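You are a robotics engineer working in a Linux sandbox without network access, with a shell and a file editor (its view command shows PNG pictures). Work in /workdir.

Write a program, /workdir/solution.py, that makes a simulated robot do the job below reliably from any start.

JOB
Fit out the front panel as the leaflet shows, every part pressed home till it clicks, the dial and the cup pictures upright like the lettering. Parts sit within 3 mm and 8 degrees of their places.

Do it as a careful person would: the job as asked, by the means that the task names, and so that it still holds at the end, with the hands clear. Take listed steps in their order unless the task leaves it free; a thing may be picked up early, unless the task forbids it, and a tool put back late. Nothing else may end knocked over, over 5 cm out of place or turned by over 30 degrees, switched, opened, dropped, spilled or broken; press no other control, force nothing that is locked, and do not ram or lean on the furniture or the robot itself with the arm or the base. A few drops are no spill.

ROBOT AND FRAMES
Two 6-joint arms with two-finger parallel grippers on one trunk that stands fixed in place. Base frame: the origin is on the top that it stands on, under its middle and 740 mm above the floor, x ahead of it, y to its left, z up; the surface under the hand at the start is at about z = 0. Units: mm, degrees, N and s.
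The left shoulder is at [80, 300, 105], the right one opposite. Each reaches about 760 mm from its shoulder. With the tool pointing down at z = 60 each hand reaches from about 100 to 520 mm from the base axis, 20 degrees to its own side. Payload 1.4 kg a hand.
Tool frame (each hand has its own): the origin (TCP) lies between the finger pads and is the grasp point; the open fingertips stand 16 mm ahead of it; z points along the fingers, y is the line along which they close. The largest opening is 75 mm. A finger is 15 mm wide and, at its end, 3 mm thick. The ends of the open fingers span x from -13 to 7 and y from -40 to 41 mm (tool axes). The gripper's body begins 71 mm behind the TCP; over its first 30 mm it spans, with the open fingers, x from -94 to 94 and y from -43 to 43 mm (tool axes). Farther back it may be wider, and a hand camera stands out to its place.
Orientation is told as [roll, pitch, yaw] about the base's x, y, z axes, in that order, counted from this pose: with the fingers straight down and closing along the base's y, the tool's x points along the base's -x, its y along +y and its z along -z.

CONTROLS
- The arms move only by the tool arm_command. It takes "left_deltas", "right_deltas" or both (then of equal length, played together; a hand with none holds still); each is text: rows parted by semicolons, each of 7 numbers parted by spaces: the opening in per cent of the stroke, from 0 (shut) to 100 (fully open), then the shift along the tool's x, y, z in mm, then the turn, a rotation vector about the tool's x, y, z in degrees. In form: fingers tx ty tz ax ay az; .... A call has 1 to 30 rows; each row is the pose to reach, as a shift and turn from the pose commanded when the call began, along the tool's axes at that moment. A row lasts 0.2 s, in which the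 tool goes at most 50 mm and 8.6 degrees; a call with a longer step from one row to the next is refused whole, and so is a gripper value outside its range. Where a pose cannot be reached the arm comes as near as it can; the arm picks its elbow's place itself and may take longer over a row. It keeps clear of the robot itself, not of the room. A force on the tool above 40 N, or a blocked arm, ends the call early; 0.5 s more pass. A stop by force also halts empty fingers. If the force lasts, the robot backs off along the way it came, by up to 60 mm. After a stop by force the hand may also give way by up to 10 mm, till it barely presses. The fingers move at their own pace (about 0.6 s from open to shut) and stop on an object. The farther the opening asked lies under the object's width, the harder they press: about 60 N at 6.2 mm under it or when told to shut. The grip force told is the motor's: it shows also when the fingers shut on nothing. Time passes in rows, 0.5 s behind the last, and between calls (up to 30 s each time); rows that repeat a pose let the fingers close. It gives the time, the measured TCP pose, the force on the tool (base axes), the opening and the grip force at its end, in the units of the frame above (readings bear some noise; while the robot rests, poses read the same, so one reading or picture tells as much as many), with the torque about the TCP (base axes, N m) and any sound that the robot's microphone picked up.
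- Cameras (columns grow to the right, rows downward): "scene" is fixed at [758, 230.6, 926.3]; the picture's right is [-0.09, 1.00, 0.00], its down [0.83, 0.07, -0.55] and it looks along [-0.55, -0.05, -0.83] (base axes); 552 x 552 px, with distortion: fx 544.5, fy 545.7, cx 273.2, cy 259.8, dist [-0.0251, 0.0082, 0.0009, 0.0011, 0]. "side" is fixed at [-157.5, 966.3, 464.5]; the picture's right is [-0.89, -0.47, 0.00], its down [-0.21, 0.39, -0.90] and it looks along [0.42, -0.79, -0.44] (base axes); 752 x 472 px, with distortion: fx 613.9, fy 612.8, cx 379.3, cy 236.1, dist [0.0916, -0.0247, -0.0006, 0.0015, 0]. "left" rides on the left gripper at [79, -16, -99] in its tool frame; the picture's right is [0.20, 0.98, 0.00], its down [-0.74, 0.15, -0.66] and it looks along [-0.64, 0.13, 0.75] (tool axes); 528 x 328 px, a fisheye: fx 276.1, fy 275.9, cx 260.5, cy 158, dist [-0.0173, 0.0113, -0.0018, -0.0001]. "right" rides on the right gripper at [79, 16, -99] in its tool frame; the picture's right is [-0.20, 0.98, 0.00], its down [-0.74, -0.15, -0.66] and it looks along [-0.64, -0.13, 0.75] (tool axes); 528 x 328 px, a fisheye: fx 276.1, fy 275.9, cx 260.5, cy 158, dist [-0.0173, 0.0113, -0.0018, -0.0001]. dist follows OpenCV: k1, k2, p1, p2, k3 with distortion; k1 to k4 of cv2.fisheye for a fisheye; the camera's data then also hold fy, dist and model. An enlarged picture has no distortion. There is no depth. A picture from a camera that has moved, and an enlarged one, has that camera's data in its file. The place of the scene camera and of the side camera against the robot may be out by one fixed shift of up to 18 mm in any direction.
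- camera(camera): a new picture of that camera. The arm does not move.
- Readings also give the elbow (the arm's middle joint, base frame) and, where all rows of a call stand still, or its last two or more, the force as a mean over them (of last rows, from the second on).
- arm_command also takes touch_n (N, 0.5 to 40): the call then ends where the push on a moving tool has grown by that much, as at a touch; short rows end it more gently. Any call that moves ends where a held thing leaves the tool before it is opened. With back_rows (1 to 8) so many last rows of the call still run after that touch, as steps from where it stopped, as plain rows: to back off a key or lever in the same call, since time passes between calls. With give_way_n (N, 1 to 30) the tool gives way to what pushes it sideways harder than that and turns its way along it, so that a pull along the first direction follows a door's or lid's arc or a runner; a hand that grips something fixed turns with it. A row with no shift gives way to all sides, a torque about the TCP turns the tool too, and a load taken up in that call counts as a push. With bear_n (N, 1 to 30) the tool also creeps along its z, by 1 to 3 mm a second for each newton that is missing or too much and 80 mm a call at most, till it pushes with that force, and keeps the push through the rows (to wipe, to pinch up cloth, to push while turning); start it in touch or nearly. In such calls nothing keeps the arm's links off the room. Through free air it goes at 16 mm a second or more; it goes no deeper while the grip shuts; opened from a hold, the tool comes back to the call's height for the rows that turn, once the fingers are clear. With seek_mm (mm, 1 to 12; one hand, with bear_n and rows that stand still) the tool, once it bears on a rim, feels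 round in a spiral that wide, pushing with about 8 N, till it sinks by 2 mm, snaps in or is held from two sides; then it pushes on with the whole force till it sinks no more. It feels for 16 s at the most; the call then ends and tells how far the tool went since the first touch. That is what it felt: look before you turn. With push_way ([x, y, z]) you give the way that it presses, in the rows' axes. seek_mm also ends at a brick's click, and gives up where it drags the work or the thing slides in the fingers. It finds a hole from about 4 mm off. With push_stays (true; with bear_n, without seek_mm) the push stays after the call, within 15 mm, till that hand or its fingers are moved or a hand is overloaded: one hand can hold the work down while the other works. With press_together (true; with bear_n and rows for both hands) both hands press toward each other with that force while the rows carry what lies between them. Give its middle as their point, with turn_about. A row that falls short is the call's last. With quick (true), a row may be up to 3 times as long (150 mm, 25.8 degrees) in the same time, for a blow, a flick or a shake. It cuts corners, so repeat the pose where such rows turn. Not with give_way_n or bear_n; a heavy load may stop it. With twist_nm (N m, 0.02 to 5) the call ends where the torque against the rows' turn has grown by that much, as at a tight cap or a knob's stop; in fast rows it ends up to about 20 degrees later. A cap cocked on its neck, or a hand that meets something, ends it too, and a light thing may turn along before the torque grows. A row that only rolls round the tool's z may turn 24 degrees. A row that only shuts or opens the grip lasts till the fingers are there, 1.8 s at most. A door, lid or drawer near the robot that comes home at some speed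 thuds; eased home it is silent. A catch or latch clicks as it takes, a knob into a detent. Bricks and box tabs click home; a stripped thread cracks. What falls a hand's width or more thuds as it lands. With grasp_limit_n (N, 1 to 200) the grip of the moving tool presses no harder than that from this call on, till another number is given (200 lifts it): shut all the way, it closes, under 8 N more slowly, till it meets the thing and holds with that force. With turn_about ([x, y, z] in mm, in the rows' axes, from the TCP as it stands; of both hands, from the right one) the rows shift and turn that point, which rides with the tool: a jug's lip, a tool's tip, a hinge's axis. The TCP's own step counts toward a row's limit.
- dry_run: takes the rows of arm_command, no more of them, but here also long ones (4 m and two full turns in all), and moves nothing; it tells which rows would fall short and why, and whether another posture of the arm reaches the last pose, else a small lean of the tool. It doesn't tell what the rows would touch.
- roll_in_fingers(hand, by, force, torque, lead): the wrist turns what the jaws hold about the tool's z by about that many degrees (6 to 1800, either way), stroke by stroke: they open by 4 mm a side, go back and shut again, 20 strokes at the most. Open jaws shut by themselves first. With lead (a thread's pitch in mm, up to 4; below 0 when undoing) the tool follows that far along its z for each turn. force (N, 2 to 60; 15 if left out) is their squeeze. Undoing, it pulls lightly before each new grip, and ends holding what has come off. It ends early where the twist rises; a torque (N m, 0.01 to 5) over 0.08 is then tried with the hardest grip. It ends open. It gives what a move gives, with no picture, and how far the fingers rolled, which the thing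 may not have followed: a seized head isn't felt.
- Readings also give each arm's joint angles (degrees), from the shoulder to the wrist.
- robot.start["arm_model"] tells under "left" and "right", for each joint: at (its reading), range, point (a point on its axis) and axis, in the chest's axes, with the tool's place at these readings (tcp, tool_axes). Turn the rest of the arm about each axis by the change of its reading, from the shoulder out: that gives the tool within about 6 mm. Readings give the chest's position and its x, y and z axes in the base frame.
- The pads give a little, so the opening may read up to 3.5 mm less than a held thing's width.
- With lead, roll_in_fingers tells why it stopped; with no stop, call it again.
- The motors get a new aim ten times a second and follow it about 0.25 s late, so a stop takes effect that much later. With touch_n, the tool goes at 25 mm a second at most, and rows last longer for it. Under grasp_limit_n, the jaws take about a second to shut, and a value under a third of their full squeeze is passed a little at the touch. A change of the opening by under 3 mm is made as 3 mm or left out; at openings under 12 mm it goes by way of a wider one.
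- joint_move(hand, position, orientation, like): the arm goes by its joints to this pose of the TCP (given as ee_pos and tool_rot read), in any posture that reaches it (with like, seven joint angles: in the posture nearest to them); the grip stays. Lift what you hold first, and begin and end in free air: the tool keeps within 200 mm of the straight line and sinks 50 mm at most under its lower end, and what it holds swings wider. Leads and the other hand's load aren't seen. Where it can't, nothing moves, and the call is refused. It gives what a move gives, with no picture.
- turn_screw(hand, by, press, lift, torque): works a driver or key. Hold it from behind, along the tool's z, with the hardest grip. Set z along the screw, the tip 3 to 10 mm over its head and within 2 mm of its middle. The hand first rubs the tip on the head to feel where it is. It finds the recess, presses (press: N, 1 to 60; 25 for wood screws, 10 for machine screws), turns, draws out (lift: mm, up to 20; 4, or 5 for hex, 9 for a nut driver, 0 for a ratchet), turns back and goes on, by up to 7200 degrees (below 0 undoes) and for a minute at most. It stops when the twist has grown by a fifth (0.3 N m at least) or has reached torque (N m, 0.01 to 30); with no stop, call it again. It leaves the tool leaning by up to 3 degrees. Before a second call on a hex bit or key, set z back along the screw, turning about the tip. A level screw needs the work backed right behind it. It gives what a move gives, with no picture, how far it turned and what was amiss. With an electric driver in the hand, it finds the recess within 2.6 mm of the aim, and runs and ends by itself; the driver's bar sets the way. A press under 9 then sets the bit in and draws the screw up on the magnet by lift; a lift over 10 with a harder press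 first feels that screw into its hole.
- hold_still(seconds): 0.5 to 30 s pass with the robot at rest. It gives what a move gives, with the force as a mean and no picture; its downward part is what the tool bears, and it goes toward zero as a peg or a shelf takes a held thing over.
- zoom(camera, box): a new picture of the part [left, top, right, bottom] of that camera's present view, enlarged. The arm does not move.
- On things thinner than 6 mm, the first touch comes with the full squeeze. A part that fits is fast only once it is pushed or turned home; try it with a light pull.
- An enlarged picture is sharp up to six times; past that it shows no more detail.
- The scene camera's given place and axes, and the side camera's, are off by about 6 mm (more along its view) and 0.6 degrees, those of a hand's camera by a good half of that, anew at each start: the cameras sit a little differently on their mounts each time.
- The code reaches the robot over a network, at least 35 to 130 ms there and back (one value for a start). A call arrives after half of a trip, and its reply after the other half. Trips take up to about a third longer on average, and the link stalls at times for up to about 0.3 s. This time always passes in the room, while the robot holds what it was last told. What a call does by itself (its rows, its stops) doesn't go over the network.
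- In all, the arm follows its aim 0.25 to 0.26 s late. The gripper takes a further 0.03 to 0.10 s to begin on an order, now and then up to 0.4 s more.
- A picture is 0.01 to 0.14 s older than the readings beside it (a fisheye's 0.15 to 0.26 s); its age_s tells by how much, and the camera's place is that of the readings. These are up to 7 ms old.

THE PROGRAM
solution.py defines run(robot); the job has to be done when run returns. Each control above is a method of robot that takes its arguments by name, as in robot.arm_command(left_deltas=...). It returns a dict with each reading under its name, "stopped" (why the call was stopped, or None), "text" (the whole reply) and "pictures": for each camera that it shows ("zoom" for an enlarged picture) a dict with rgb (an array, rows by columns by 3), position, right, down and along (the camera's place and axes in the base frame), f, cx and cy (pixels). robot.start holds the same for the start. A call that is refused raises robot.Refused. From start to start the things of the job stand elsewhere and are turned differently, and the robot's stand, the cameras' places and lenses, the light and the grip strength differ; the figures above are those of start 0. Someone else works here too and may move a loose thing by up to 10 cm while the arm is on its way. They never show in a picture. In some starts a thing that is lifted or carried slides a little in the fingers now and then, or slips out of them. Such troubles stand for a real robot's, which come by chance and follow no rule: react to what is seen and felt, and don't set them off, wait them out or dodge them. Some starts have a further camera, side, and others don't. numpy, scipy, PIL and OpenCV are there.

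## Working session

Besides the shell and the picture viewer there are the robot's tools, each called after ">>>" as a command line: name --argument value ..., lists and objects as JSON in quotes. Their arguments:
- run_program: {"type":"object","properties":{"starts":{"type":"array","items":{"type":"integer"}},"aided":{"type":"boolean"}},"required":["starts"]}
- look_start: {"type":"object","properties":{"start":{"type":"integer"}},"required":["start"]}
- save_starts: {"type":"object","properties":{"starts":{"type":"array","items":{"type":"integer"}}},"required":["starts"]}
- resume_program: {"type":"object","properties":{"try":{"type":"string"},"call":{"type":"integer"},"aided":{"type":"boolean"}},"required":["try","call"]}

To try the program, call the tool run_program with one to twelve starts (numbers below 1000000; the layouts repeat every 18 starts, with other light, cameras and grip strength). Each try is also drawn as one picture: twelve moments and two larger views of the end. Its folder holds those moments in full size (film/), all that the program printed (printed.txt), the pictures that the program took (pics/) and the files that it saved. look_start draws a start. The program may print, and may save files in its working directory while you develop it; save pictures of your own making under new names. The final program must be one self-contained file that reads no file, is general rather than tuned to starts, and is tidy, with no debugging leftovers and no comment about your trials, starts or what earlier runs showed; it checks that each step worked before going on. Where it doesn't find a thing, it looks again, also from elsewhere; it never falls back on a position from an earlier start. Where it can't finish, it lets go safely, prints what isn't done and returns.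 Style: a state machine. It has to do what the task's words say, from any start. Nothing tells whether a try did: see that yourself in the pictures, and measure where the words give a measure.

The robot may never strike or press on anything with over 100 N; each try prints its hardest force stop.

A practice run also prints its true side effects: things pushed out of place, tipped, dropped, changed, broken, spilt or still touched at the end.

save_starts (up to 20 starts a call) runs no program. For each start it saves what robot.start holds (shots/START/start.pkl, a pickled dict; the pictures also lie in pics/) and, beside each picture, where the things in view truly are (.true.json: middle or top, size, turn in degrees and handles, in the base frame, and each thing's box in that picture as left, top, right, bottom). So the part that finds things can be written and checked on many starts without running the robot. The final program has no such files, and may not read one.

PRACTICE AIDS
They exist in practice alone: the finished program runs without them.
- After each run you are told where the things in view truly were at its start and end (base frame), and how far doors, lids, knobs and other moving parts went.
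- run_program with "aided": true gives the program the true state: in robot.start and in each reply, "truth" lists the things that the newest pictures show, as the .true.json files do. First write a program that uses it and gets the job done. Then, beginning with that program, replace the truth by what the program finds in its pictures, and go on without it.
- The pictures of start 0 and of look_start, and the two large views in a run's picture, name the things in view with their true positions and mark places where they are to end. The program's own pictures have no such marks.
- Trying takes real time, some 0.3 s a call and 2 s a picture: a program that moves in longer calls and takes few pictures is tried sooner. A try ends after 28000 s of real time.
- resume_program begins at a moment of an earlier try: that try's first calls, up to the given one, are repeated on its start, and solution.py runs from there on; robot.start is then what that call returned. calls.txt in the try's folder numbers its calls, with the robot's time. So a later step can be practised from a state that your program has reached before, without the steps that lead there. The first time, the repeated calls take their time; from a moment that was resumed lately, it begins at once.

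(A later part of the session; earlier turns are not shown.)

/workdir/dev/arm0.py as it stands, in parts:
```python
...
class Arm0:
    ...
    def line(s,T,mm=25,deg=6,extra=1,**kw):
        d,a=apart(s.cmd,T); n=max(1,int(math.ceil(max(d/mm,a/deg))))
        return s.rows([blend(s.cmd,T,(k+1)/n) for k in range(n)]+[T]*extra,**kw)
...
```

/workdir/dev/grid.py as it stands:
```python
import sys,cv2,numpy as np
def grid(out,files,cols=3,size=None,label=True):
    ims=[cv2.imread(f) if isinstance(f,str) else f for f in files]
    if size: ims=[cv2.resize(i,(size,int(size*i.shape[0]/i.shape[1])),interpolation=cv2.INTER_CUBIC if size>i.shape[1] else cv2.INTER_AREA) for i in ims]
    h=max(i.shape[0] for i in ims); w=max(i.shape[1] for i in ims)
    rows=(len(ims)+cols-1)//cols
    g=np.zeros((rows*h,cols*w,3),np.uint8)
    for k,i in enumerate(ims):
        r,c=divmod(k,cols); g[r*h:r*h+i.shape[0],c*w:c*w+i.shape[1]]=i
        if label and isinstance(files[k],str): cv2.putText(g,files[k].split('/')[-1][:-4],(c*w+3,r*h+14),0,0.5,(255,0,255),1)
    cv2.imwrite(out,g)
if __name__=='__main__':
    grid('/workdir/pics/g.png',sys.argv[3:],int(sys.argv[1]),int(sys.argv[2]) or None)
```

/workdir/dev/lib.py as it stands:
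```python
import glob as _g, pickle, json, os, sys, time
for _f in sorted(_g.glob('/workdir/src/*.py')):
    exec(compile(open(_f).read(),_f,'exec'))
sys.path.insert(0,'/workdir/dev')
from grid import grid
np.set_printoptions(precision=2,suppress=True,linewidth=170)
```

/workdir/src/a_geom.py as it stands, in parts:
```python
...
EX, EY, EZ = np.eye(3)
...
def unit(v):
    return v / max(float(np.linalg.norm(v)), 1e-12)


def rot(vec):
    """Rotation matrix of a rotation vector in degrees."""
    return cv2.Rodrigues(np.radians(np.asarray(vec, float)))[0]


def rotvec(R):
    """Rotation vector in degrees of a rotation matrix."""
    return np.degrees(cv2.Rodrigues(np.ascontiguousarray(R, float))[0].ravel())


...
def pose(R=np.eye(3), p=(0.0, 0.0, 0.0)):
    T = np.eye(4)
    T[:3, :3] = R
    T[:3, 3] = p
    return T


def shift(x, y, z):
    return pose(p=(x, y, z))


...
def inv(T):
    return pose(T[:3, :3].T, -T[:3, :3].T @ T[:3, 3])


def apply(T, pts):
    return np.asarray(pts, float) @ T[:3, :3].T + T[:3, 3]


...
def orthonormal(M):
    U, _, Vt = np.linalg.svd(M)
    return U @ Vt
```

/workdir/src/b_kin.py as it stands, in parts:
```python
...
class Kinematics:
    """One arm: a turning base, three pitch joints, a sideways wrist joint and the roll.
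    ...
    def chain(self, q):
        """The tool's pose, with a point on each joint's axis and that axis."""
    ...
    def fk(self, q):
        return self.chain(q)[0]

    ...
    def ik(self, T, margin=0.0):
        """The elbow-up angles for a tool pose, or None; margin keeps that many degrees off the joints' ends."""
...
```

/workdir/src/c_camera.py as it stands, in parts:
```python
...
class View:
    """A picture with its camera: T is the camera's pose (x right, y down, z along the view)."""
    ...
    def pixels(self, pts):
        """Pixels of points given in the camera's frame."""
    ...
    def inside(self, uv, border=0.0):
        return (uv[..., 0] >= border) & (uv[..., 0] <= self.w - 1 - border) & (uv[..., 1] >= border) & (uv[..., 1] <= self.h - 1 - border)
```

```bash
cd /workdir; cat > src/d_shape.py <<'E'
# --------------------------------------------------------------------------- colours
# Each tone is a stretch in the plane of log(red/green) and log(blue/green), from shade to full light,
# with its tolerance and its range of log brightness, once the bench's mat is balanced to MAT.
MAT = np.array([102.0, 150.0, 132.0])
TONES = {
    "mat": ((-0.28, -0.12), (-0.45, -0.14), 0.13, 4.1, 6.0),
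    "white": ((-0.10, -0.08), (0.03, -0.04), 0.12, 4.5, 6.0),
    "steel": ((-0.05, -0.06), (0.05, -0.04), 0.12, 4.1, 6.0),
    "black": ((-0.10, -0.05), (0.03, -0.02), 0.25, 0.0, 4.2),
    "yellow": ((0.05, -0.80), (0.20, -1.40), 0.20, 4.0, 6.0),
    "gold": ((0.10, -0.45), (0.30, -0.80), 0.22, 4.0, 6.0),
    "green": ((-0.65, -0.36), (-1.10, -0.62), 0.19, 3.6, 6.0),
    "lime": ((-0.62, -0.46), (-1.10, -0.75), 0.19, 3.8, 6.0),
    "blue": ((-0.45, 0.33), (-0.65, 0.70), 0.25, 3.8, 6.0),
    "red": ((0.65, -0.10), (1.50, -0.12), 0.20, 4.0, 6.0),
    "orange": ((0.45, -0.60), (0.75, -1.05), 0.21, 4.3, 6.0),
    "brown": ((0.05, -0.20), (0.68, -0.36), 0.15, 3.5, 5.05),
}
TONE_NAMES = list(TONES)
TONE_TABLE = np.array([[*a, *b, tol, lo, hi] for a, b, tol, lo, hi in TONES.values()], np.float32)


def colour_features(rgb):
    logs = np.log(rgb + np.float32(12))
    return logs[..., 0] - logs[..., 1], logs[..., 2] - logs[..., 1], np.maximum(np.maximum(logs[..., 0], logs[..., 1]), logs[..., 2])


def likeness(features, tone):
    """From 0 to 1, how well colours match a tone (a name, or indices that broadcast against them)."""
    u, v, light = features
    u0, v0, u1, v1, tol, lo, hi = np.moveaxis(TONE_TABLE[TONE_NAMES.index(tone) if isinstance(tone, str) else tone], -1, 0)
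    du, dv = u1 - u0, v1 - v0
    s = np.clip(((u - u0) * du + (v - v0) * dv) / (du * du + dv * dv), 0, 1)
    d2 = ((u - u0 - s * du) ** 2 + (v - v0 - s * dv) ** 2) / (tol * tol)
    return np.clip(np.minimum(light - lo, hi - light) * 2.5 + 0.5, 0, 1) / (1 + d2 * d2)


def mat_gain(rgb, previous=None):
    """Gains that bring the mat in this picture to MAT; the previous ones where little of it shows."""
    x = rgb[::3, ::3].reshape(-1, 3).astype(np.float32) + 1
    mat = (x[:, 1] > 1.15 * x[:, 0]) & (x[:, 1] < 2 * x[:, 0]) & (x[:, 1] > 0.97 * x[:, 2]) & (x[:, 2] > 0.7 * x[:, 1]) & (x[:, 1] > 60)
    if mat.mean() < (0.01 if previous is None else 0.15):
        return np.ones(3, np.float32) if previous is None else previous
    return (MAT / np.median(x[mat], 0)).astype(np.float32)


# --------------------------------------------------------------------------- shapes
def rect(w, d, z, x=0.0, y=0.0):
    return np.array([[x + w / 2, y - d / 2, z], [x + w / 2, y + d / 2, z], [x - w / 2, y + d / 2, z], [x - w / 2, y - d / 2, z]])


def circle(dia, z, x=0.0, y=0.0, n=24):
    a = np.arange(n) * 2 * math.pi / n
    return np.stack([x + dia / 2 * np.cos(a), y + dia / 2 * np.sin(a), np.full(n, float(z))], 1)


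def bevelled(w, d, z, c):
    return np.array([[sx * (w / 2 - a * c), sy * (d / 2 - (1 - a) * c), z]
                     for sx, sy, order in ((1, -1, (1, 0)), (1, 1, (0, 1)), (-1, 1, (1, 0)), (-1, -1, (0, 1))) for a in order])


class Solid:
    """A convex body lofted through rings of points, which run anticlockwise and rise."""

    def __init__(self, tone, rings, outlined=True):
        rings = np.array(rings, float)
        k, n = rings.shape[:2]
        self.tone, self.outlined, self.verts = TONE_NAMES.index(tone), outlined, rings.reshape(-1, 3)
        faces = [[r * n + i, r * n + (i + 1) % n, (r + 1) * n + (i + 1) % n, (r + 1) * n + i] for r in range(k - 1) for i in range(n)]
        faces += [list(range(n))[::-1], list(range((k - 1) * n, k * n))]
        self.normals = np.array([unit(np.cross(self.verts[f], np.roll(self.verts[f], -1, 0)).sum(0)) for f in faces])
        self.offsets = (self.normals @ self.verts.T).max(1)
        owner = {(f[i], f[(i + 1) % len(f)]): j for j, f in enumerate(faces) for i in range(len(f))}
        self.edges = np.array([(a, b, j, owner[b, a]) for (a, b), j in owner.items()])
        self.centre = (self.verts.min(0) + self.verts.max(0)) / 2
        self.radius = float(np.linalg.norm(self.verts - self.centre, axis=1).max())

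    def entry(self, eye, pts, grow=0.0):
        """Where each ray from the eye enters, as a share of the way to its point; inf for a miss."""
        rays = pts - eye
        out = np.full(len(pts), np.inf)
        to = self.centre - eye
        near = to @ to - (rays @ to) ** 2 / (rays ** 2).sum(1) < (self.radius + 2 * abs(grow)) ** 2
        if near.any():
            rate = rays[near] @ self.normals.T
            t = (self.offsets + grow - self.normals @ eye) / np.where(np.abs(rate) < 1e-9, 1e-9, rate)
            enter, leave = np.where(rate <= -1e-9, t, 0.0).max(1), np.where(rate > -1e-9, t, np.inf).min(1)
            out[near] = np.where(enter < leave, enter, np.inf)
        return out

    def distance(self, pts):
        """A lower bound of the distance of points from the body, below 0 inside."""
        return (pts @ self.normals.T - self.offsets).max(-1)


class Mark:
    """A line on a face that looks up the shape's z; its tone lies to the left of it."""

    def __init__(self, tone, pts, closed=True, near_side=False):
        pts = np.array(pts, float)
        self.tone, self.near_side = TONE_NAMES.index(tone), near_side
        self.a, self.b = (pts, np.roll(pts, -1, 0)) if closed else (pts[:-1], pts[1:])


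class Shape:
    """Solids and the marks on them."""

    def __init__(self, solids, marks=()):
        self.solids, self.marks = list(solids), list(marks)
        self.verts = np.vstack([s.verts for s in self.solids])
        self.radius = float(np.linalg.norm(self.verts, axis=1).max())
        a, b, tone, left, right, rim = [], [], [], [], [], []
        for s in self.solids:
            if s.outlined:
                a.append(s.verts[s.edges[:, 0]]), b.append(s.verts[s.edges[:, 1]])
                left.append(s.normals[s.edges[:, 2]]), right.append(s.normals[s.edges[:, 3]])
                tone.append(np.full(len(s.edges), s.tone)), rim.append(np.zeros(len(s.edges), bool))
        for m in self.marks:
            up = np.tile(EZ, (len(m.a), 1))
            a.append(m.a), b.append(m.b), left.append(up), right.append(np.cross(m.b - m.a, EZ) if m.near_side else -up)
            tone.append(np.full(len(m.a), m.tone)), rim.append(np.ones(len(m.a), bool))
        self.a, self.b, self.tone, self.left, self.right, self.marked = (np.concatenate(x) for x in (a, b, tone, left, right, rim))

    def first_hit(self, eye, pts, grow=0.0):
        """The share of the way to each point at which the shape is met, and the tone there (-1 for none)."""
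        t = np.array([s.entry(eye, pts, grow) for s in self.solids])
        best = t.min(0)
        return best, np.where(np.isfinite(best), np.array([s.tone for s in self.solids])[t.argmin(0)], -1)

    def distance(self, pts):
        return np.min([s.distance(pts) for s in self.solids], 0)

    def outline(self, eye, step):
        """Points about a step apart on the edges that show from the eye: their edges and shares along them."""
        view = eye - self.a
        shown = np.nonzero(((view * self.left).sum(1) > 0) & ((view * self.right).sum(1) <= 0))[0]
        ends = np.cumsum(np.linalg.norm(self.b[shown] - self.a[shown], axis=1))
        along = np.arange(step / 2, ends[-1], step) if len(shown) else np.zeros(0)
        k = np.searchsorted(ends, along)
        starts = np.concatenate([[0.0], ends])[k]
        edge, share = shown[k], (along - starts) / (ends[k] - starts)
        pts, tangent = self.on_edges(edge, share)
        if len(self.solids) > 1:
            away = np.cross(tangent, eye - pts)
            beside = pts + 0.8 * away / np.maximum(np.linalg.norm(away, axis=1, keepdims=True), 1e-9)
            keep = self.first_hit(eye, pts, -0.25)[0] > 1
            keep &= self.marked[edge] | (self.first_hit(eye, beside)[1] != self.tone[edge])
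            edge, share = edge[keep], share[keep]
        return edge, share

    def on_edges(self, edge, share):
        d = self.b[edge] - self.a[edge]
        return self.a[edge] + d * share[:, None], d / np.linalg.norm(d, axis=1, keepdims=True)

E
cat > src/f_fit.py <<'E'
# --------------------------------------------------------------------------- fitting shapes to pictures
class Shot(View):
    """An enlarged picture with balanced colours."""

    def __init__(self, data, gain=None):
        super().__init__(data)
        self.gain = mat_gain(self.rgb, gain)
        self.image = self.rgb.astype(np.float32) * self.gain
        self._blurred, self._features = {}, None

    def blurred(self, level):
        if level not in self._blurred:
            self._blurred[level] = cv2.GaussianBlur(self.image, (0, 0), 0.7 * level)
        return self._blurred[level]

    def tone_map(self, tone):
        if self._features is None:
            self._features = colour_features(self.blurred(1))
        return likeness(self._features, tone)

    def sample(self, uv, level=1):
        uv = np.asarray(uv, np.float32)
        flat = uv.reshape(-1, uv.shape[-2], 2)
        return cv2.remap(self.blurred(level), flat[..., 0], flat[..., 1], cv2.INTER_LINEAR, borderMode=cv2.BORDER_REPLICATE).reshape(uv.shape[:-1] + (3,))


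class Matches:
    """Points on a shape's edges and where the picture shows those edges, within reach pixels of them."""

    def __init__(self, shot, shape, T, reach, step, screens=()):
        self.shot, eye = shot, inv(T)[:3, 3]
        edge, share = shape.outline(eye, step)
        pts, tangent = shape.on_edges(edge, share)
        cam = apply(T, pts)
        uv = shot.pixels(cam)
        d = shot.pixels(cam + 0.1 * tangent @ T[:3, :3].T) - uv
        length = np.linalg.norm(d, axis=1)
        keep = shot.inside(uv, 4) & (cam[:, 2] > 15) & (length * cam[:, 2] > 0.02 * shot.f[0])
        for screen, S, grow in screens:
            index = np.nonzero(keep)[0]
            keep[index] = screen.first_hit(inv(S)[:3, 3], apply(inv(S), cam[index]), grow)[0] > 1
        self.edge, self.share, self.pts, uv = edge[keep], share[keep], pts[keep], uv[keep]
        self.normal = np.stack([d[keep, 1], -d[keep, 0]], 1) / length[keep, None]
        self.target, self.weight = uv, np.zeros(len(uv))
        if len(uv):
            self._search(uv, shape.tone[self.edge], reach)

    def _search(self, uv, tone, reach):
        level = 1 if reach <= 12 else 2 if reach <= 30 else 3
        n = int(math.ceil(reach / level)) + 3
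        t = np.arange(-n, n + 1) * float(level)
        rgb = self.shot.sample(uv[:, None] + t[None, :, None] * self.normal[:, None], level)
        slope = np.linalg.norm(rgb[:, 2:] - rgb[:, :-2], axis=2)
        like = likeness(colour_features(rgb), tone[:, None])
        inner, outer, mid = np.maximum(like[:, 6:], like[:, 5:-1]), np.minimum(like[:, :-6], like[:, 1:-5]), slope[:, 2:-2]
        peak = (mid >= slope[:, 1:-3]) & (mid >= slope[:, 3:-1])
        quality = peak * mid ** 2 / (mid ** 2 + 15.0 ** 2) * (0.05 + 0.95 * inner) * (1 - 0.7 * outer)
        k = (quality * np.exp(-0.5 * (t[3:-3] / reach) ** 2) * mid ** 0.25).argmax(1)
        rows = np.arange(len(uv))
        a, b, c = slope[rows, k + 1], slope[rows, k + 2], slope[rows, k + 3]
        offset = t[k + 3] + level * np.clip(0.5 * (a - c) / np.minimum(a - 2 * b + c, -1e-6), -0.5, 0.5)
        self.target, self.weight = uv + offset[:, None] * self.normal, quality[rows, k]

    def residuals(self, T):
        """Pixels by which the points miss their edges, and how these change with a shift and turn in the shape's axes."""
        cam = apply(T, self.pts)
        g = self.normal * self.shot.f / cam[:, 2:]
        g = np.column_stack([g, -(g * cam[:, :2]).sum(1) / cam[:, 2]]) @ T[:3, :3]
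        return ((self.shot.pixels(cam) - self.target) * self.normal).sum(1), np.hstack([g, np.cross(self.pts, g) * math.radians(1)])


def nudged(T, step):
    return T @ pose(rot(step[3:]), step[:3])


def offset_from(T, T0, frame=np.eye(3)):
    """Shift and turn of T from T0, along the axes of the given frame."""
    return np.concatenate([(T[:3, 3] - T0[:3, 3]) @ frame, rotvec(T[:3, :3] @ T0[:3, :3].T) @ frame])


def near(T0, sigma, frame=np.eye(3)):
    """A prior for fit: the pose lies within these standard deviations of T0."""
    return lambda T: offset_from(T, T0, frame) / np.asarray(sigma, float)


class Fit:
    """A shape's pose T in the frame of a camera, fitted to one or more pictures that it took from one place.

    support is the share of the shape's visible edges that the pictures bear out, count their number.
    """

    def __init__(self, shots, shape, T, prior, reaches, step, screens=()):
        self.T, self.support, self.count, self.cov = T, 0.0, 0, np.eye(6) * 1e4
        for reach in reaches:
            self.matches = [m for m in (Matches(s, shape, self.T, reach, step, screens) for s in shots) if len(m.pts)]
            if sum(len(m.pts) for m in self.matches) < 8:
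                return
            for _ in range(3):
                self._improve(prior, reach)
        r = np.concatenate([m.residuals(self.T)[0] for m in self.matches])
        w = np.concatenate([m.weight for m in self.matches])
        self.count, self.support = len(r), float(np.mean(np.minimum(1.0, w / 0.5) * np.exp(-0.5 * (r / 1.2) ** 2)))

    def _improve(self, prior, reach):
        r, J = (np.concatenate(x) for x in zip(*[m.residuals(self.T) for m in self.matches]))
        scale = max(0.6, reach / 3.5)
        w = np.concatenate([m.weight for m in self.matches]) / (1 + (r / scale) ** 2) ** 2 / (2 * scale) ** 2
        p = prior(self.T)
        Jp = np.array([(prior(nudged(self.T, 0.01 * e)) - p) / 0.01 for e in np.eye(6)]).T
        self.cov = np.linalg.inv(J.T @ (J * w[:, None]) + Jp.T @ Jp + 1e-6 * np.eye(6))
        self.T = nudged(self.T, -self.cov @ (J.T @ (w * r) + Jp.T @ p))

E
cat > dev/vis.py <<'E'
def draw(shot,items,scale=1,matches=True):
    im=cv2.resize(shot.rgb[:,:,::-1],None,fx=scale,fy=scale,interpolation=cv2.INTER_CUBIC).copy()
    for it in items:
        shape,T=it[:2]; col=it[2] if len(it)>2 else (255,0,255)
        d=max(60,np.linalg.norm(T[:3,3]) if shape.radius<100 else 150)
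        e,s=shape.outline(inv(T)[:3,3],4*d/shot.f[0]/scale); P=apply(T,shape.on_edges(e,s)[0]); P=P[P[:,2]>10]
        for u in (shot.pixels(P)+0.5)*scale-0.5:
            if abs(u).max()<3000: cv2.circle(im,(int(round(u[0]*16)),int(round(u[1]*16))),10,col,-1,cv2.LINE_AA,4)
    return im
def label(im,s,y=14):
    cv2.putText(im,s,(3,y),0,.5,(0,0,0),3); cv2.putText(im,s,(3,y),0,.5,(0,255,255),1); return im
def calibrate(build,P,names,obs,prior_sig=3.0,reaches=(5,3,2),step=2.0,rounds=3,screens=None,verbose=True):
    """obs: list of dict(shots,T,prior); adjusts the params P[names] and the poses."""
    P=dict(P); P0=dict(P)
    for it in range(rounds):
        shape=build(P); H=np.zeros((len(names),)*2); g=np.zeros(len(names)); sup=[]
        alt=[build({**P,n:P[n]+0.01}) for n in names]
        for o in obs:
            f=Fit(o['shots'],shape,o['T'],o['prior'],reaches,step,o.get('screens',())); o['T']=f.T; o['fit']=f; sup.append(f.support)
            if f.support<0.3: continue
            R=[];J=[];W=[];K=[]
            for m in f.matches:
                r,j=m.residuals(f.T); R.append(r);J.append(j);W.append(m.weight/(1+(r/1.0)**2)**2)
                K.append(np.array([(((m.shot.pixels(apply(f.T,a.on_edges(m.edge,m.share)[0]))-m.target)*m.normal).sum(1)-r)/0.01 for a in alt]).T)
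            r,J,W,K=map(np.concatenate,(R,J,W,K))
            p=o['prior'](f.T); Jp=np.array([(o['prior'](nudged(f.T,.01*e))-p)/.01 for e in np.eye(6)]).T
            A=J.T@(J*W[:,None])+Jp.T@Jp+1e-6*np.eye(6); B=J.T@(K*W[:,None]); Ai=np.linalg.inv(A)
            H+=K.T@(K*W[:,None])-B.T@Ai@B; g+=K.T@(W*r)-B.T@Ai@(J.T@(W*r)+Jp.T@p)
        H+=np.eye(len(names))/prior_sig**2; g+=np.array([P[n]-P0[n] for n in names])/prior_sig**2
        d=-np.linalg.solve(H,g)
        for n,x in zip(names,d): P[n]+=x
        if verbose: print('support',round(np.mean(sup),3),'maxstep',round(abs(d).max(),2))
    sd=np.sqrt(np.diag(np.linalg.inv(H)))
    print(' '.join(f'{n}={P[n]:.2f}({s:.2f})' for n,s in zip(names,sd)))
    return P
E
echo "exec(open('/workdir/dev/vis.py').read())" >> dev/lib.py
cat > dev/cal_panel.py <<'E'
exec(open('/workdir/dev/lib.py').read())
P=dict(H=30,bx=-5,bw=164,bd=36,bh=6,pitch=31,dot=6,dz=0.5,gx=-125,gd=48.5,lx=100,ly=22,ld=14,rx=142,rw=24.5,rd=32.5,sx=190,hex=22,hh=4,sd=7,sh=24,W=440,D=110)
def build(P):
    g=type('G',(),P); S=[Solid('steel',[rect(g.W,g.D,-g.H),rect(g.W,g.D,0)],False)]
    M=[Mark('steel',rect(g.W,g.D,0)),Mark('steel',circle(g.gd,0,g.gx)[::-1],near_side=True),Mark('steel',rect(g.rw,g.rd,0,g.rx)[::-1],near_side=True)]
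    for s in (-1,1):
        M.append(Mark('steel',circle(g.ld,0,g.lx,s*g.ly,16)[::-1],near_side=True))
        S.append(Solid('gold',[circle(g.hex,0,s*g.sx,0,6),circle(g.hex,g.hh,s*g.sx,0,6)]))
        S.append(Solid('steel',[circle(g.sd,g.hh,s*g.sx,0,8),circle(g.sd,g.sh,s*g.sx,0,8)],False))
        S.append(Solid('black',[rect(g.bw,g.bd/2-10.5,z,g.bx,s*(g.bd/2+10.5)/2) for z in (0,g.bh)],False))
    for k in range(5): M.append(Mark('gold',circle(g.dot,g.dz,g.bx+(k-2)*g.pitch,0,12)))
    for k in range(6): S.append(Solid('black',[rect(8,21,z,g.bx+(k-2.5)*g.pitch) for z in (0,g.bh)],False))
    sh=Shape(S+[Solid('black',[rect(g.bw,g.bd,0,g.bx),rect(g.bw,g.bd,g.bh,g.bx)])],M); sh.solids=S
    return sh
if __name__=='__main__':
  shape=build(P); obs=[]; rng=np.random.default_rng(0)
  for s in (10,14):
    D=pickle.load(open(f'/workdir/runs/007_start{s}/data.pkl','rb')); t=[t for t in D['truth'] if t['name']=='front panel'][0]
    Tp=pose(rot((0,0,t['yaw'])),[t['centre'][0],t['centre'][1],30])
    for o in D['out']:
        if o['name']!='panel': continue
        sh=Shot(o['pic']); T0=inv(sh.T)@Tp; pr=lambda T,T0=T0:offset_from(inv(T),inv(T0))/np.array([20,20,20,5,5,5.])
        best=None
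        for k in range(12):
            T=pose(rot(rng.normal(0,2,3)*(k>0)),rng.normal(0,5,3)*(k>0))@T0
            f=Fit([sh],shape,T,pr,(30,20,12,8,5,3),4.0)
            if best is None or f.support*f.count>best.support*best.count: best=f
        obs.append(dict(shots=[sh],T=best.T,prior=pr,o=o,start=s,Tp=Tp,fit=best))
  print([round(o['fit'].support,2) for o in obs])
  grid('/workdir/pics/g.png',[label(draw(o['shots'][0],[(shape,o['T'])]),'%.2f'%o['fit'].support) for o in obs[::7]][:12],4,480)
  pickle.dump([dict(T=o['T'],o=o['o'],start=o['start'],Tp=o['Tp']) for o in obs],open('/tmp/panel_obs.pkl','wb'))
E
time python3 dev/cal_panel.py
```

```text
[0.64, 0.5, 0.67, 0.9, 0.37, 0.86, 0.38, 0.51, 0.79, 0.58, 0.73, 0.51, 0.75, 0.68, 0.88, 0.81, 0.63, 0.75, 0.83, 0.76, 0.77, 0.89, 0.6, 0.64, 0.68, 0.82, 0.86, 0.67, 0.71, 0.8, 0.76, 0.78, 0.89, 0.56, 0.78, 0.64, 0.6, 0.8, 0.7, 0.71, 0.73, 0.78, 0.79, 0.83, 0.84, 0.71, 0.77, 0.91, 0.86, 0.89, 0.88, 0.83, 0.62, 0.64, 0.73, 0.49, 0.85, 0.66, 0.88, 0.82, 0.87, 0.79, 0.87, 0.82, 0.84, 0.93, 0.63, 0.61, 0.79, 0.82, 0.91, 0.61, 0.79, 0.85, 0.77, 0.78, 0.9, 0.54, 0.83, 0.69, 0.61, 0.89, 0.89, 0.72, 0.64, 0.81, 0.83, 0.77]
real	0m28.967s
user	0m27.346s
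sys	0m1.597s
```

View /workdir/pics/g.png

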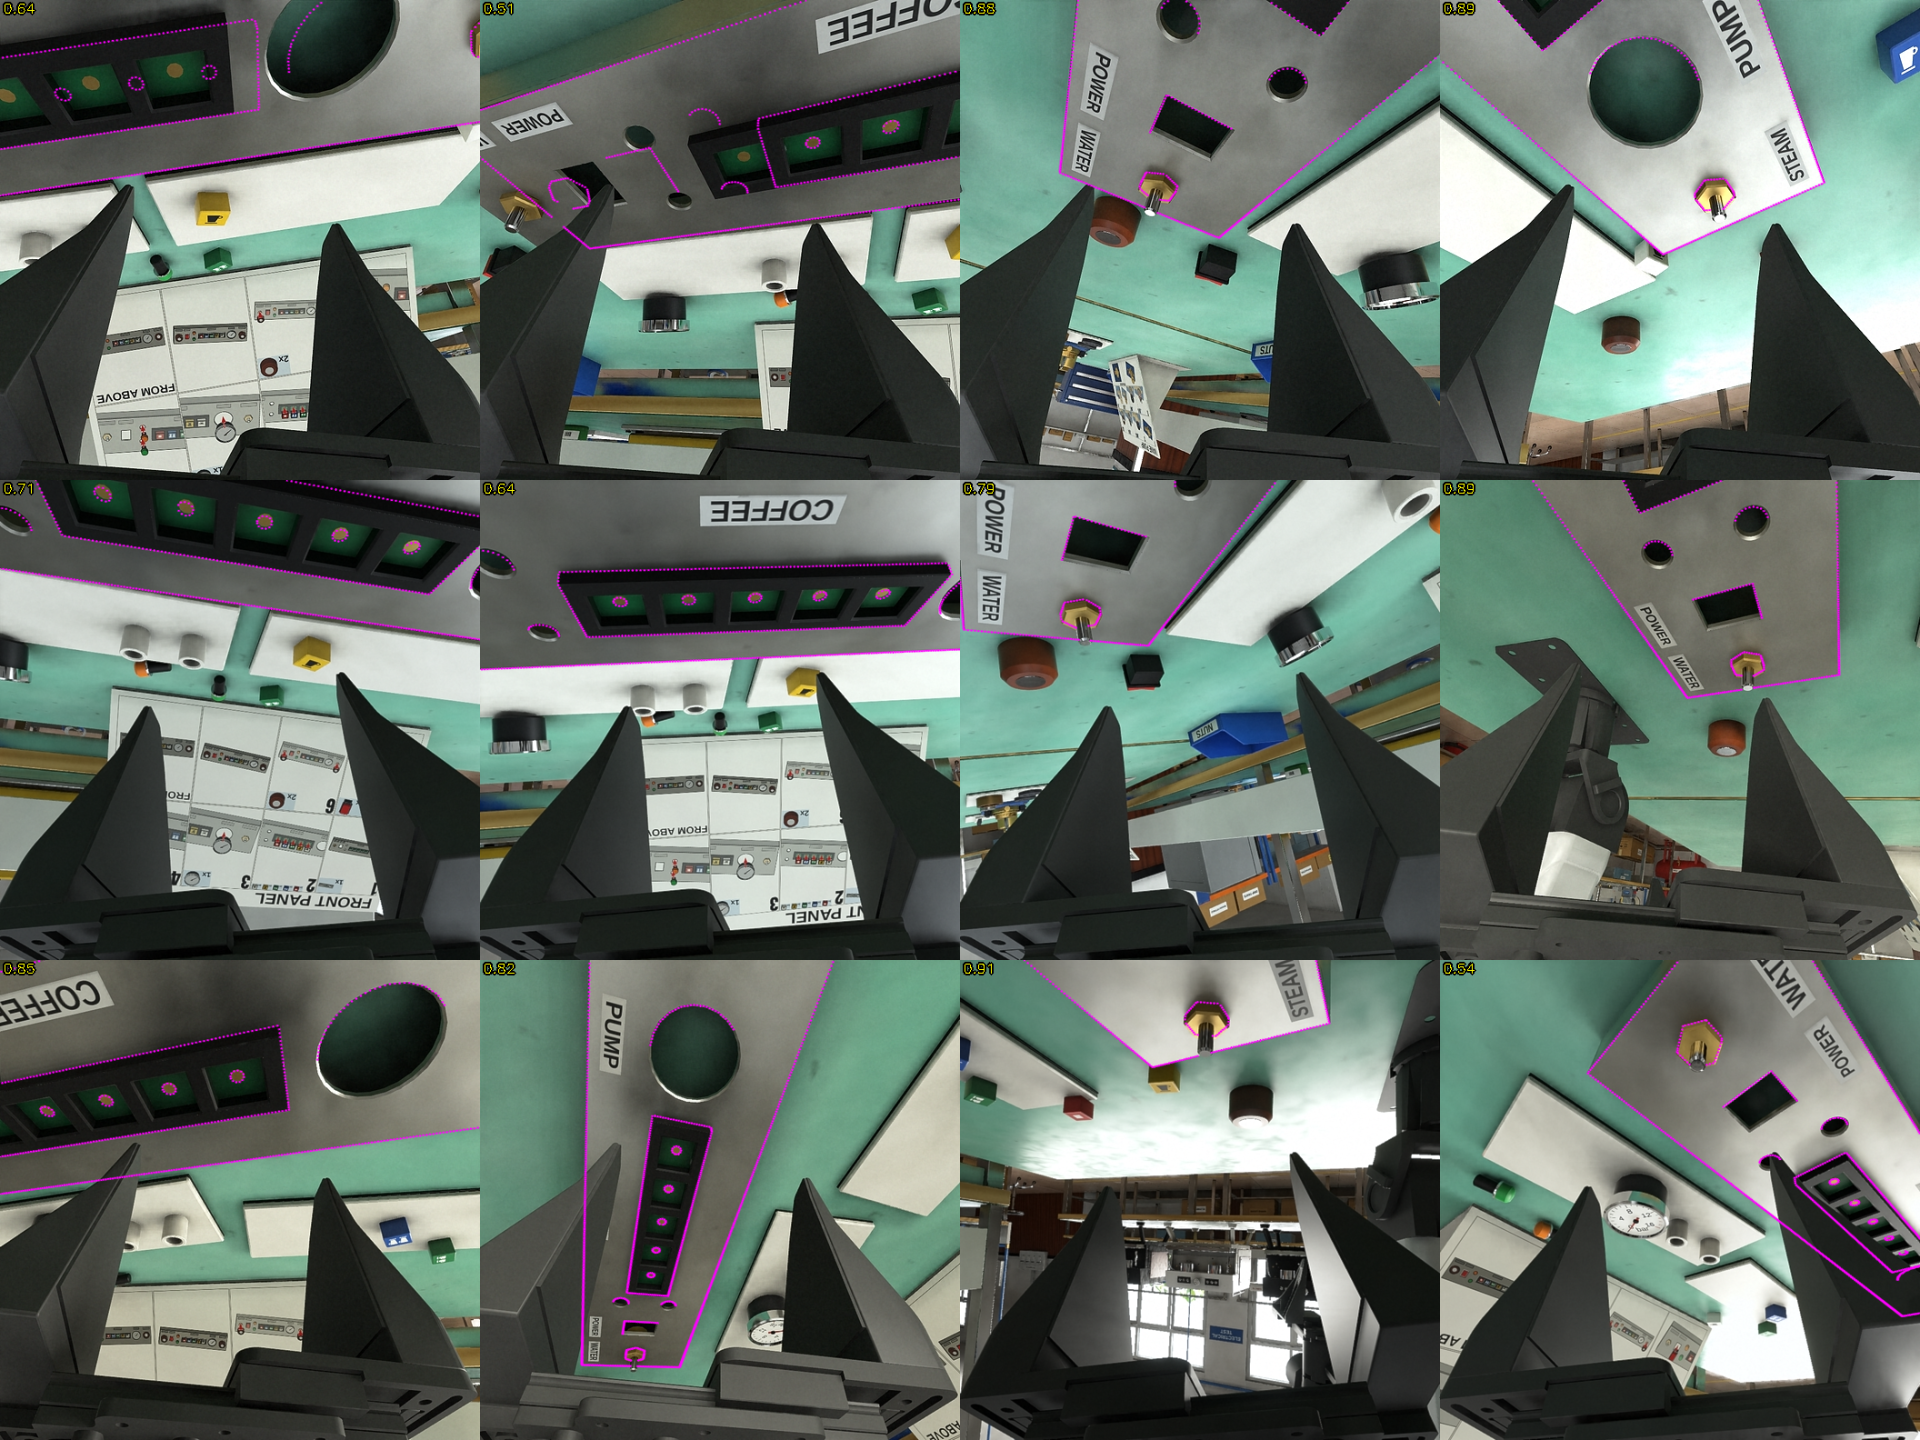

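```bash
cd /workdir; cat > dev/cal_panel2.py <<'E'
__name__='x'
exec(open('/workdir/dev/cal_panel.py').read())
obs=pickle.load(open('/tmp/panel_obs.pkl','rb')); shape=build(P)
for o in obs:
    sh=Shot(o['o']['pic']); T0=inv(sh.T)@o['Tp']; o['shots']=[sh]
    o['prior']=pr=lambda T,T0=T0:offset_from(inv(T),inv(T0))/np.array([20,20,20,5,5,5.])
    fs=[Fit([sh],shape,o['T']@shift(dx,0,0),pr,(20,12,8,5,3),4.0) for dx in range(-40,41,8)]
    f=max(fs,key=lambda f:f.support*f.count**0.5); o['T']=f.T; o['fit']=f
good=[o for o in obs if o['fit'].support>0.6]; print(len(good))
P=calibrate(build,P,[n for n in P if n not in('H','W','sd','sh')],good,rounds=4)
shape=build(P)
for o in obs: o['fit']=f=Fit(o['shots'],shape,o['T'],o['prior'],(5,3,2),2.0); o['T']=f.T
print([round(o['fit'].support,2) for o in obs])
pickle.dump([dict(T=o['T'],o=o['o'],start=o['start'],Tp=o['Tp'],cov=o['fit'].cov,sup=o['fit'].support) for o in obs],open('/tmp/panel_obs2.pkl','wb'))
E
time python3 dev/cal_panel2.py
```

```text
82
support 0.778 maxstep 0.55
support 0.816 maxstep 0.41
support 0.826 maxstep 0.34
support 0.83 maxstep 0.23
bx=-4.90(0.05) bw=164.03(0.07) bd=35.70(0.03) bh=6.72(0.03) pitch=31.02(0.02) dot=6.09(0.03) dz=0.15(0.03) gx=-125.14(0.05) gd=48.91(0.04) lx=99.94(0.07) ly=21.87(0.03) ld=14.51(0.06) rx=141.75(0.08) rw=23.97(0.12) rd=32.42(0.08) sx=189.89(0.04) hex=22.14(0.06) hh=5.34(0.07) D=109.08(0.03)
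[0.86, 0.76, 0.7, 0.96, 0.91, 0.91, 0.5, 0.81, 0.88, 0.61, 0.78, 0.5, 0.83, 0.71, 0.89, 0.87, 0.63, 0.8, 0.9, 0.8, 0.87, 0.93, 0.65, 0.66, 0.72, 0.87, 0.94, 0.68, 0.82, 0.88, 0.79, 0.91, 0.94, 0.57, 0.92, 0.75, 0.68, 0.88, 0.71, 0.78, 0.8, 0.82, 0.84, 0.88, 0.91, 0.73, 0.8, 0.94, 0.91, 0.92, 0.94, 0.87, 0.91, 0.66, 0.75, 0.76, 0.9, 0.68, 0.92, 0.87, 0.96, 0.82, 0.94, 0.84, 0.89, 0.96, 0.66, 0.62, 0.89, 0.86, 0.98, 0.6, 0.91, 0.91, 0.8, 0.9, 0.91, 0.58, 0.97, 0.76, 0.75, 0.96, 0.95, 0.72, 0.68, 0.86, 0.86, 0.8]
real	0m30.569s
user	0m29.377s
sys	0m1.303s
```

```bash
cd /workdir; cat > dev/cal_panel3.py <<'E'
__name__='x'
exec(open('/workdir/dev/cal_panel.py').read())
P.update(bw=164,bd=35.7,bh=6.9,dz=0.1,gd=48.9,ld=14.5,rw=24,rd=32.4,hh=5.5,D=109.1,W=439.1)
obs=pickle.load(open('/tmp/panel_obs2.pkl','rb')); shape=build(P)
for o in obs:
    sh=Shot(o['o']['pic']); T0=inv(sh.T)@o['Tp']; o['shots']=[sh]
    o['prior']=pr=lambda T,T0=T0:offset_from(inv(T),inv(T0))/np.array([20,20,20,5,5,5.])
good=[o for o in obs if o['sup']>0.6]; print(len(good))
P=calibrate(build,P,[n for n in P if n not in('H','sx','pitch','sd','sh')],good,rounds=6,reaches=(3,2))
shape=build(P)
for o in obs: o['fit']=f=Fit(o['shots'],shape,o['T'],o['prior'],(5,3,2),2.0); o['T']=f.T
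pickle.dump([dict(T=o['T'],o=o['o'],start=o['start'],Tp=o['Tp'],cov=o['fit'].cov,sup=o['fit'].support) for o in obs],open('/tmp/panel_obs3.pkl','wb'))
E
time python3 dev/cal_panel3.py
cat > dev/an_err.py <<'E'
exec(open('/workdir/dev/lib.py').read())
obs=pickle.load(open('/tmp/panel_obs3.pkl','rb'))
for s in (10,14):
  D=pickle.load(open(f'/workdir/runs/007_start{s}/data.pkl','rb'))
  for h in ('left','right'):
    K=Kinematics(D['model'][h],np.array([0,0,105.])); O=[o for o in obs if o['start']==s and o['o']['h']==h and o['sup']>0.55]
    print(s,h)
    for o in O[:(22 if s==10 and h=='left' else 0)]:
        C=View(o['o']['pic']).T; M=inv(o['o']['T'])@C; Tt=o['Tp']@inv(o['T'])@inv(D['mount'][h]); q=K.ik(o['o']['T']); qt=K.ik(Tt,-20)
        print(q.round(0),'dq',qt-q,'dp',(Tt[:3,3]-o['o']['T'][:3,3]).round(1),'M',M[:3,3].round(1))
E
python3 dev/an_err.py
```

```text
84
support 0.821 maxstep 0.31
support 0.826 maxstep 0.17
support 0.826 maxstep 0.1
support 0.827 maxstep 0.07
support 0.827 maxstep 0.04
support 0.827 maxstep 0.03
bx=-4.93(0.05) bw=164.01(0.05) bd=35.71(0.03) bh=6.67(0.03) dot=6.09(0.03) dz=0.10(0.03) gx=-125.03(0.04) gd=49.11(0.04) lx=99.99(0.06) ly=21.97(0.03) ld=14.80(0.06) rx=141.70(0.07) rw=24.07(0.12) rd=32.45(0.08) hex=22.48(0.05) hh=5.26(0.06) W=439.82(0.09) D=109.04(0.04)
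10 left
[-60.   5.  91.  75. -23. -42.] dq [ 2.77  1.25  1.5  -0.99 -2.77  0.72] dp [ 16.4  16.8 -10.6] M [ 77.4 -17.4 -99.2]
[-57.  10.  82.  95.  -3.  22.] dq [ 1.56  2.97 -0.06 -0.02 -3.57 -0.9 ] dp [13.8  8.9 -9.9] M [ 77.7 -15.3 -99.9]
[-51. -14. 107.  90.  -2. 106.] dq [-0.17  3.    1.42 -1.32 -3.35 -2.52] dp [  5.7   8.  -12.4] M [ 79.5 -14.3 -99.6]
[-60.  27.  57.  95.  -2. -63.] dq [ 1.61  0.75  2.32  0.26 -3.54 -0.91] dp [ 13.1  18.  -15.6] M [ 77.6 -17.9 -99.7]
[-60.  31.  56.  68.  23.  25.] dq [ 0.59  4.29 -3.41  3.47 -3.27 -1.63] dp [ 11.2   6.7 -20.9] M [ 77.4 -15.4 -98.9]
[-67.  32.  50.  78.  19.  50.] dq [ 0.39  4.18 -3.09  3.34 -3.39 -1.69] dp [ 10.2   7.4 -19.9] M [ 78.5 -14.5 -99.3]
[-68.  23.  69.  71.  -8. -37.] dq [ 1.45  1.75  1.19  0.33 -2.99 -0.45] dp [ 14.6  13.8 -18. ] M [ 77.3 -16.7 -98.9]
[-63.  13.  77.  66.  -7. -14.] dq [ 1.64  2.44  0.17  0.59 -2.41 -0.39] dp [ 14.4  11.1 -16.7] M [ 77.2 -15.9 -98.9]
[-50. -15. 109.  72.  -1.  17.] dq [ 2.29  3.7   0.37 -0.91 -2.54  0.11] dp [ 12.3  10.5 -13.6] M [ 77.2 -15.6 -99. ]
[-42. -12. 103.  66.   7.   8.] dq [ 1.59  3.98 -0.19 -0.06 -2.43 -0.49] dp [ 10.7   9.4 -16.7] M [ 76.9 -16.  -99.2]
[-58.   5.  93.  69. -14. -37.] dq [ 2.39  1.66  1.34 -0.83 -2.39  0.65] dp [ 14.3  15.3 -13.7] M [ 77.2 -17.3 -99.2]
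[-39. -11. 103.  77.   8.  -0.] dq [ 1.67  3.48  0.5  -0.47 -2.99 -0.54] dp [  9.4  11.4 -15.6] M [ 77.2 -16.8 -99.1]
[-64.  32.  56.  64.  14.   9.] dq [ 0.65  4.15 -3.07  3.38 -2.99 -1.32] dp [ 11.    7.1 -21.5] M [ 77.1 -15.5 -98.7]
[-28.  -1. 101.  88.   3. -41.] dq [ 1.55  2.7   0.52 -0.31 -3.7  -0.83] dp [  6.1  14.3 -12.5] M [  78.   -18.1 -100. ]
[-55.  -2. 102.  90. -29. -93.] dq [ 0.32  0.61  0.8   0.95 -3.59 -2.1 ] dp [ 6.  11.7 -1.7] M [ 78.6 -18.1 -99.7]
[-72.  17.  80.  68.  -5.  99.] dq [ 0.37  3.2  -0.42  0.94 -3.34 -2.08] dp [  9.9   8.9 -17.5] M [ 80.1 -14.8 -98.9]
[-52.   3.  91.  81. -11. -51.] dq [ 2.14  1.47  1.58 -0.45 -3.1   0.15] dp [ 11.8  16.7 -13.2] M [ 77.6 -17.8 -99.4]
[-58.   7.  83.  87.  -5.  24.] dq [ 1.86  2.99 -0.08  0.2  -3.21 -0.74] dp [ 14.2  10.4 -11. ] M [ 77.5 -15.2 -99.7]
[-51.  -6. 100.  80. -13. -57.] dq [ 2.45  1.27  1.98 -0.94 -3.11  0.51] dp [ 11.3  17.4 -13.4] M [ 77.8 -18.3 -99.4]
[-42.  -2.  97.  90.  -7. -88.] dq [ 1.34  0.89  2.19 -0.41 -3.68 -0.93] dp [  5.   17.5 -13.4] M [ 79.3 -18.2 -99.9]
10 right
14 left
14 right
real	0m10.622s
user	0m9.991s
sys	0m0.779s
```

```bash
cd /workdir; cat > dev/an_err.py <<'E'
exec(open('/workdir/dev/lib.py').read())
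obs=pickle.load(open('/tmp/panel_obs3.pkl','rb'))
def mount0(h):
    s=1 if h=='right' else -1
    z=unit(np.array([-.6427,-s*.1331,.7544])); x=unit(np.array([-s*.2027,.9792,0])); return pose(orthonormal(np.array([x,np.cross(z,x),z]).T),[79.2,s*16.3,-99.8])
def torques(K,q):
    T,pts,axes=K.chain(q); com=[( (pts[1]+pts[2])/2,1.47,1),((pts[2]+pts[3])/2,.98,2),(pts[3],.47,3),(pts[4],.4,3),(apply(T,[-40,0,-105]),.9,5)]
    tau=np.zeros(6)
    for c,m,j in com:
        for k in range(j+1): tau[k]+=axes[k]@np.cross(c-pts[k],[0,0,-9.81*m])/1000
    return tau
if __name__=='__main__':
 for s in (10,14):
  D=pickle.load(open(f'/workdir/runs/007_start{s}/data.pkl','rb'))
  for h in ('left','right'):
    K=Kinematics(D['model'][h],np.array([0,0,105.])); O=[o for o in obs if o['start']==s and o['o']['h']==h and o['sup']>0.6]
    Ms=[inv(o['o']['T'])@View(o['o']['pic']).T for o in O]
    print(s,h,len(O),'mount rot vs nominal',np.mean([rotvec(M[:3,:3]@mount0(h)[:3,:3].T) for M in Ms],0),np.std([rotvec(M[:3,:3]@mount0(h)[:3,:3].T) for M in Ms],0),np.mean([M[:3,3] for M in Ms],0),np.std([M[:3,3] for M in Ms],0))
    qs=[K.ik(o['o']['T']) for o in O]; taus=[torques(K,q) for q in qs]
    for mode in ('off','off+sag','off+sag+play'):
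      def res(x,full=False):
        out=[];raw=[]
        for o,q,tau in zip(O,qs,taus):
            qt=q+x[:6]+('sag' in mode)*x[6:12]*tau+('play' in mode)*x[21:27]*np.tanh(tau/0.1)
            C=K.fk(qt)@nudged(mount0(h),x[12:18]); Tp=nudged(o['Tp'],np.array([x[18],x[19],0,0,0,x[20]]))
            Tm=inv(C)@Tp; D_=inv(o['T'])@Tm; d=np.concatenate([D_[:3,3],rotvec(D_[:3,:3])])
            tip=apply(inv(o['T'])@inv(mount0(h)),[0,0,0]); raw.append(np.concatenate([apply(D_,tip)-tip,d[3:]]))
            A=np.eye(6); A[:3,3:]=np.array([[0,-tip[2],tip[1]],[tip[2],0,-tip[0]],[-tip[1],tip[0],0]])*math.radians(1)
            cov=o['cov']+A@np.diag([.5,.5,.5,.15,.15,.15])**2@A.T
            out.append(np.linalg.solve(np.linalg.cholesky(cov),d))
        if full: return np.array(raw)
        return np.concatenate(out+[x/np.array([3]*6+[3]*6+[3]*3+[.4]*3+[.4,.4,.4]+[1]*6)])
      r=optimize.least_squares(res,np.zeros(27),loss='soft_l1',f_scale=2); x=r.x
      print('  ',mode,'mad',np.median(np.abs(res(x,True)),0)*1.48,'off',x[:6],'sag',x[6:12] if 'sag' in mode else '','play',x[21:] if 'play' in mode else '','mount',x[12:18] if mode!='off' else '')
E
python3 dev/an_err.py
```

```text
10 left 20 mount rot vs nominal [ 0.01 -0.02  0.02] [0.04 0.04 0.03] [ 77.85 -16.46 -99.33] [0.88 1.33 0.39]
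   off mad [1.69 0.79 0.42 0.17 0.37 0.27] off [ 0.88  1.    1.63  0.84 -3.44 -2.68] sag  play  mount 
   off+sag mad [1.21 1.12 0.65 0.12 0.23 0.27] off [ 0.84  0.87 -1.35  1.53 -3.38 -2.44] sag [ 0.   -0.    0.38  0.78  1.18  1.33] play  mount [ 2.46 -0.62  9.49  0.05 -0.01 -0.19]
   off+sag+play mad [1.06 1.11 0.63 0.09 0.24 0.23] off [ 0.84  0.76 -1.18  1.54 -3.38 -2.48] sag [-0.    0.    0.37  0.59  2.64  0.83] play [-0.    0.08 -0.13  0.07 -0.21  1.01] mount [ 2.44 -0.62  9.48  0.04 -0.02 -0.2 ]
10 right 21 mount rot vs nominal [-0.01 -0.01  0.04] [0.04 0.04 0.03] [ 78.74  16.31 -99.82] [0.23 0.17 0.19]
   off mad [1.06 1.11 0.6  0.29 0.21 0.14] off [-1.23  0.62  1.09  0.32 -0.03  1.04] sag  play  mount 
   off+sag mad [0.78 1.13 0.43 0.2  0.2  0.25] off [-1.21  0.21  0.09  0.71 -0.06  0.91] sag [-0.    0.03  0.1   0.58  1.08  1.57] play  mount [-0.17 -1.48  1.4   0.11 -0.04 -0.01]
   off+sag+play mad [0.78 1.24 0.41 0.23 0.17 0.21] off [-1.19  0.23 -0.31  0.62 -0.07  0.82] sag [0.   0.03 0.18 0.17 0.73 0.62] play [ 0.    0.03 -0.03  0.22  0.04  0.73] mount [-0.24 -1.32  1.22  0.14 -0.05 -0.02]
14 left 22 mount rot vs nominal [0.02 0.04 0.01] [0.06 0.07 0.04] [ 79.79 -15.95 -99.95] [0.64 1.14 0.45]
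   off mad [1.09 1.15 0.41 0.15 0.38 0.24] off [ 1.46  0.64  1.3   0.73 -0.33 -1.95] sag  play  mount 
   off+sag mad [0.74 1.   0.45 0.19 0.16 0.25] off [ 1.44  0.23  0.01  1.45 -0.29 -1.74] sag [0.   0.02 0.1  0.97 1.39 2.35] play  mount [ 3.24  1.26 -0.4   0.11 -0.04 -0.23]
   off+sag+play mad [0.69 1.06 0.5  0.2  0.22 0.22] off [ 1.44  0.2   0.03  1.5  -0.3  -1.74] sag [-0.    0.02  0.09  0.77 -0.28  1.23] play [-0.    0.02  0.    0.1   0.29  1.77] mount [ 3.23  1.08 -0.31  0.1  -0.05 -0.24]
14 right 21 mount rot vs nominal [-0.01  0.02  0.05] [0.06 0.07 0.03] [ 78.95  16.39 -99.69] [0.24 0.16 0.12]
   off mad [1.39 1.5  0.7  0.47 0.4  0.28] off [ 0.62  0.69  1.21 -1.44  1.66 -0.02] sag  play  mount 
   off+sag mad [1.25 1.18 0.85 0.3  0.19 0.31] off [ 0.69 -0.36  0.15 -1.13  1.65 -0.17] sag [0.   0.08 0.16 0.55 0.93 1.78] play  mount [ 0.02 -1.01 -3.91 -0.11  0.23  0.18]
   off+sag+play mad [0.98 1.53 0.85 0.24 0.19 0.22] off [ 0.72 -0.25 -0.21 -1.21  1.65 -0.23] sag [-0.    0.08  0.23  0.15  0.63  0.68] play [-0.   -0.03 -0.02  0.2   0.03  0.79] mount [-0.04 -0.77 -4.08 -0.09  0.21  0.17]
```

```bash
cd /workdir
cat > /tmp/t.py <<'E'
__name__='x'
exec(open('/workdir/dev/an_err.py').read())
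D=pickle.load(open(f'/workdir/runs/007_start10/data.pkl','rb'))
for h in ('right',):
  F=[o for o in D['out'] if o['name']=='fingers' and o['h']==h]; M=mount0(h); print([o['w'] for o in F])
  ims=[]
  for k,s in ((0,1),(0,-1),(1,1),(1,-1)):
    o=F[k]; v=View(o['pic']); S=5
    X,Z=np.meshgrid(np.arange(-80*S,30*S)/S,np.arange(-75*S,25*S)/S)
    uv=v.pixels(apply(inv(M),np.stack([X,X*0+s*o['w']/2,Z],-1))).astype(np.float32)
    im=cv2.remap(((v.rgb/255.)**0.5*255).astype(np.uint8),uv[...,0],uv[...,1],cv2.INTER_CUBIC)[:,:,::-1].copy()
    for x in range(-80,30,10): cv2.line(im,((x+80)*S,0),((x+80)*S,999),(255,0,255) if x==0 else (90,200,200),1); cv2.putText(im,str(x),((x+80)*S+2,12),0,.35,(0,0,255))
    for z in range(-70,25,10): cv2.line(im,(0,(z+75)*S),(999,(z+75)*S),(255,0,255) if z==0 else (90,200,200),1); cv2.putText(im,str(z),(2,(z+75)*S-2),0,.35,(0,0,255))
    ims.append(im)
  o=F[4]; v=View(o['pic'])
  for x in (7,):
    Y,Z=np.meshgrid(np.arange(-55*S,55*S)/S,np.arange(-75*S,25*S)/S)
    uv=v.pixels(apply(inv(M),np.stack([Y*0+x,Y,Z],-1))).astype(np.float32)
    im=cv2.remap(((v.rgb/255.)**0.5*255).astype(np.uint8),uv[...,0],uv[...,1],cv2.INTER_CUBIC)[:,:,::-1].copy()
    for x in range(-50,60,10): cv2.line(im,((x+55)*S,0),((x+55)*S,999),(255,0,255) if x==0 else (90,200,200),1)
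    for z in range(-70,25,10): cv2.line(im,(0,(z+75)*S),(999,(z+75)*S),(255,0,255) if z==0 else (90,200,200),1); cv2.putText(im,str(z),(2,(z+75)*S-2),0,.35,(0,0,255))
    ims.append(im)
  ims.append(((View(F[0]['pic']).rgb/255.)**0.5*255).astype(np.uint8)[:500,:,::-1])
grid('/workdir/pics/g.png',ims,3)
E
python3 /tmp/t.py
```

```text
[75.0, 45.0, 23.0, 23.0, 0.0, 0.0, 75.0]
```

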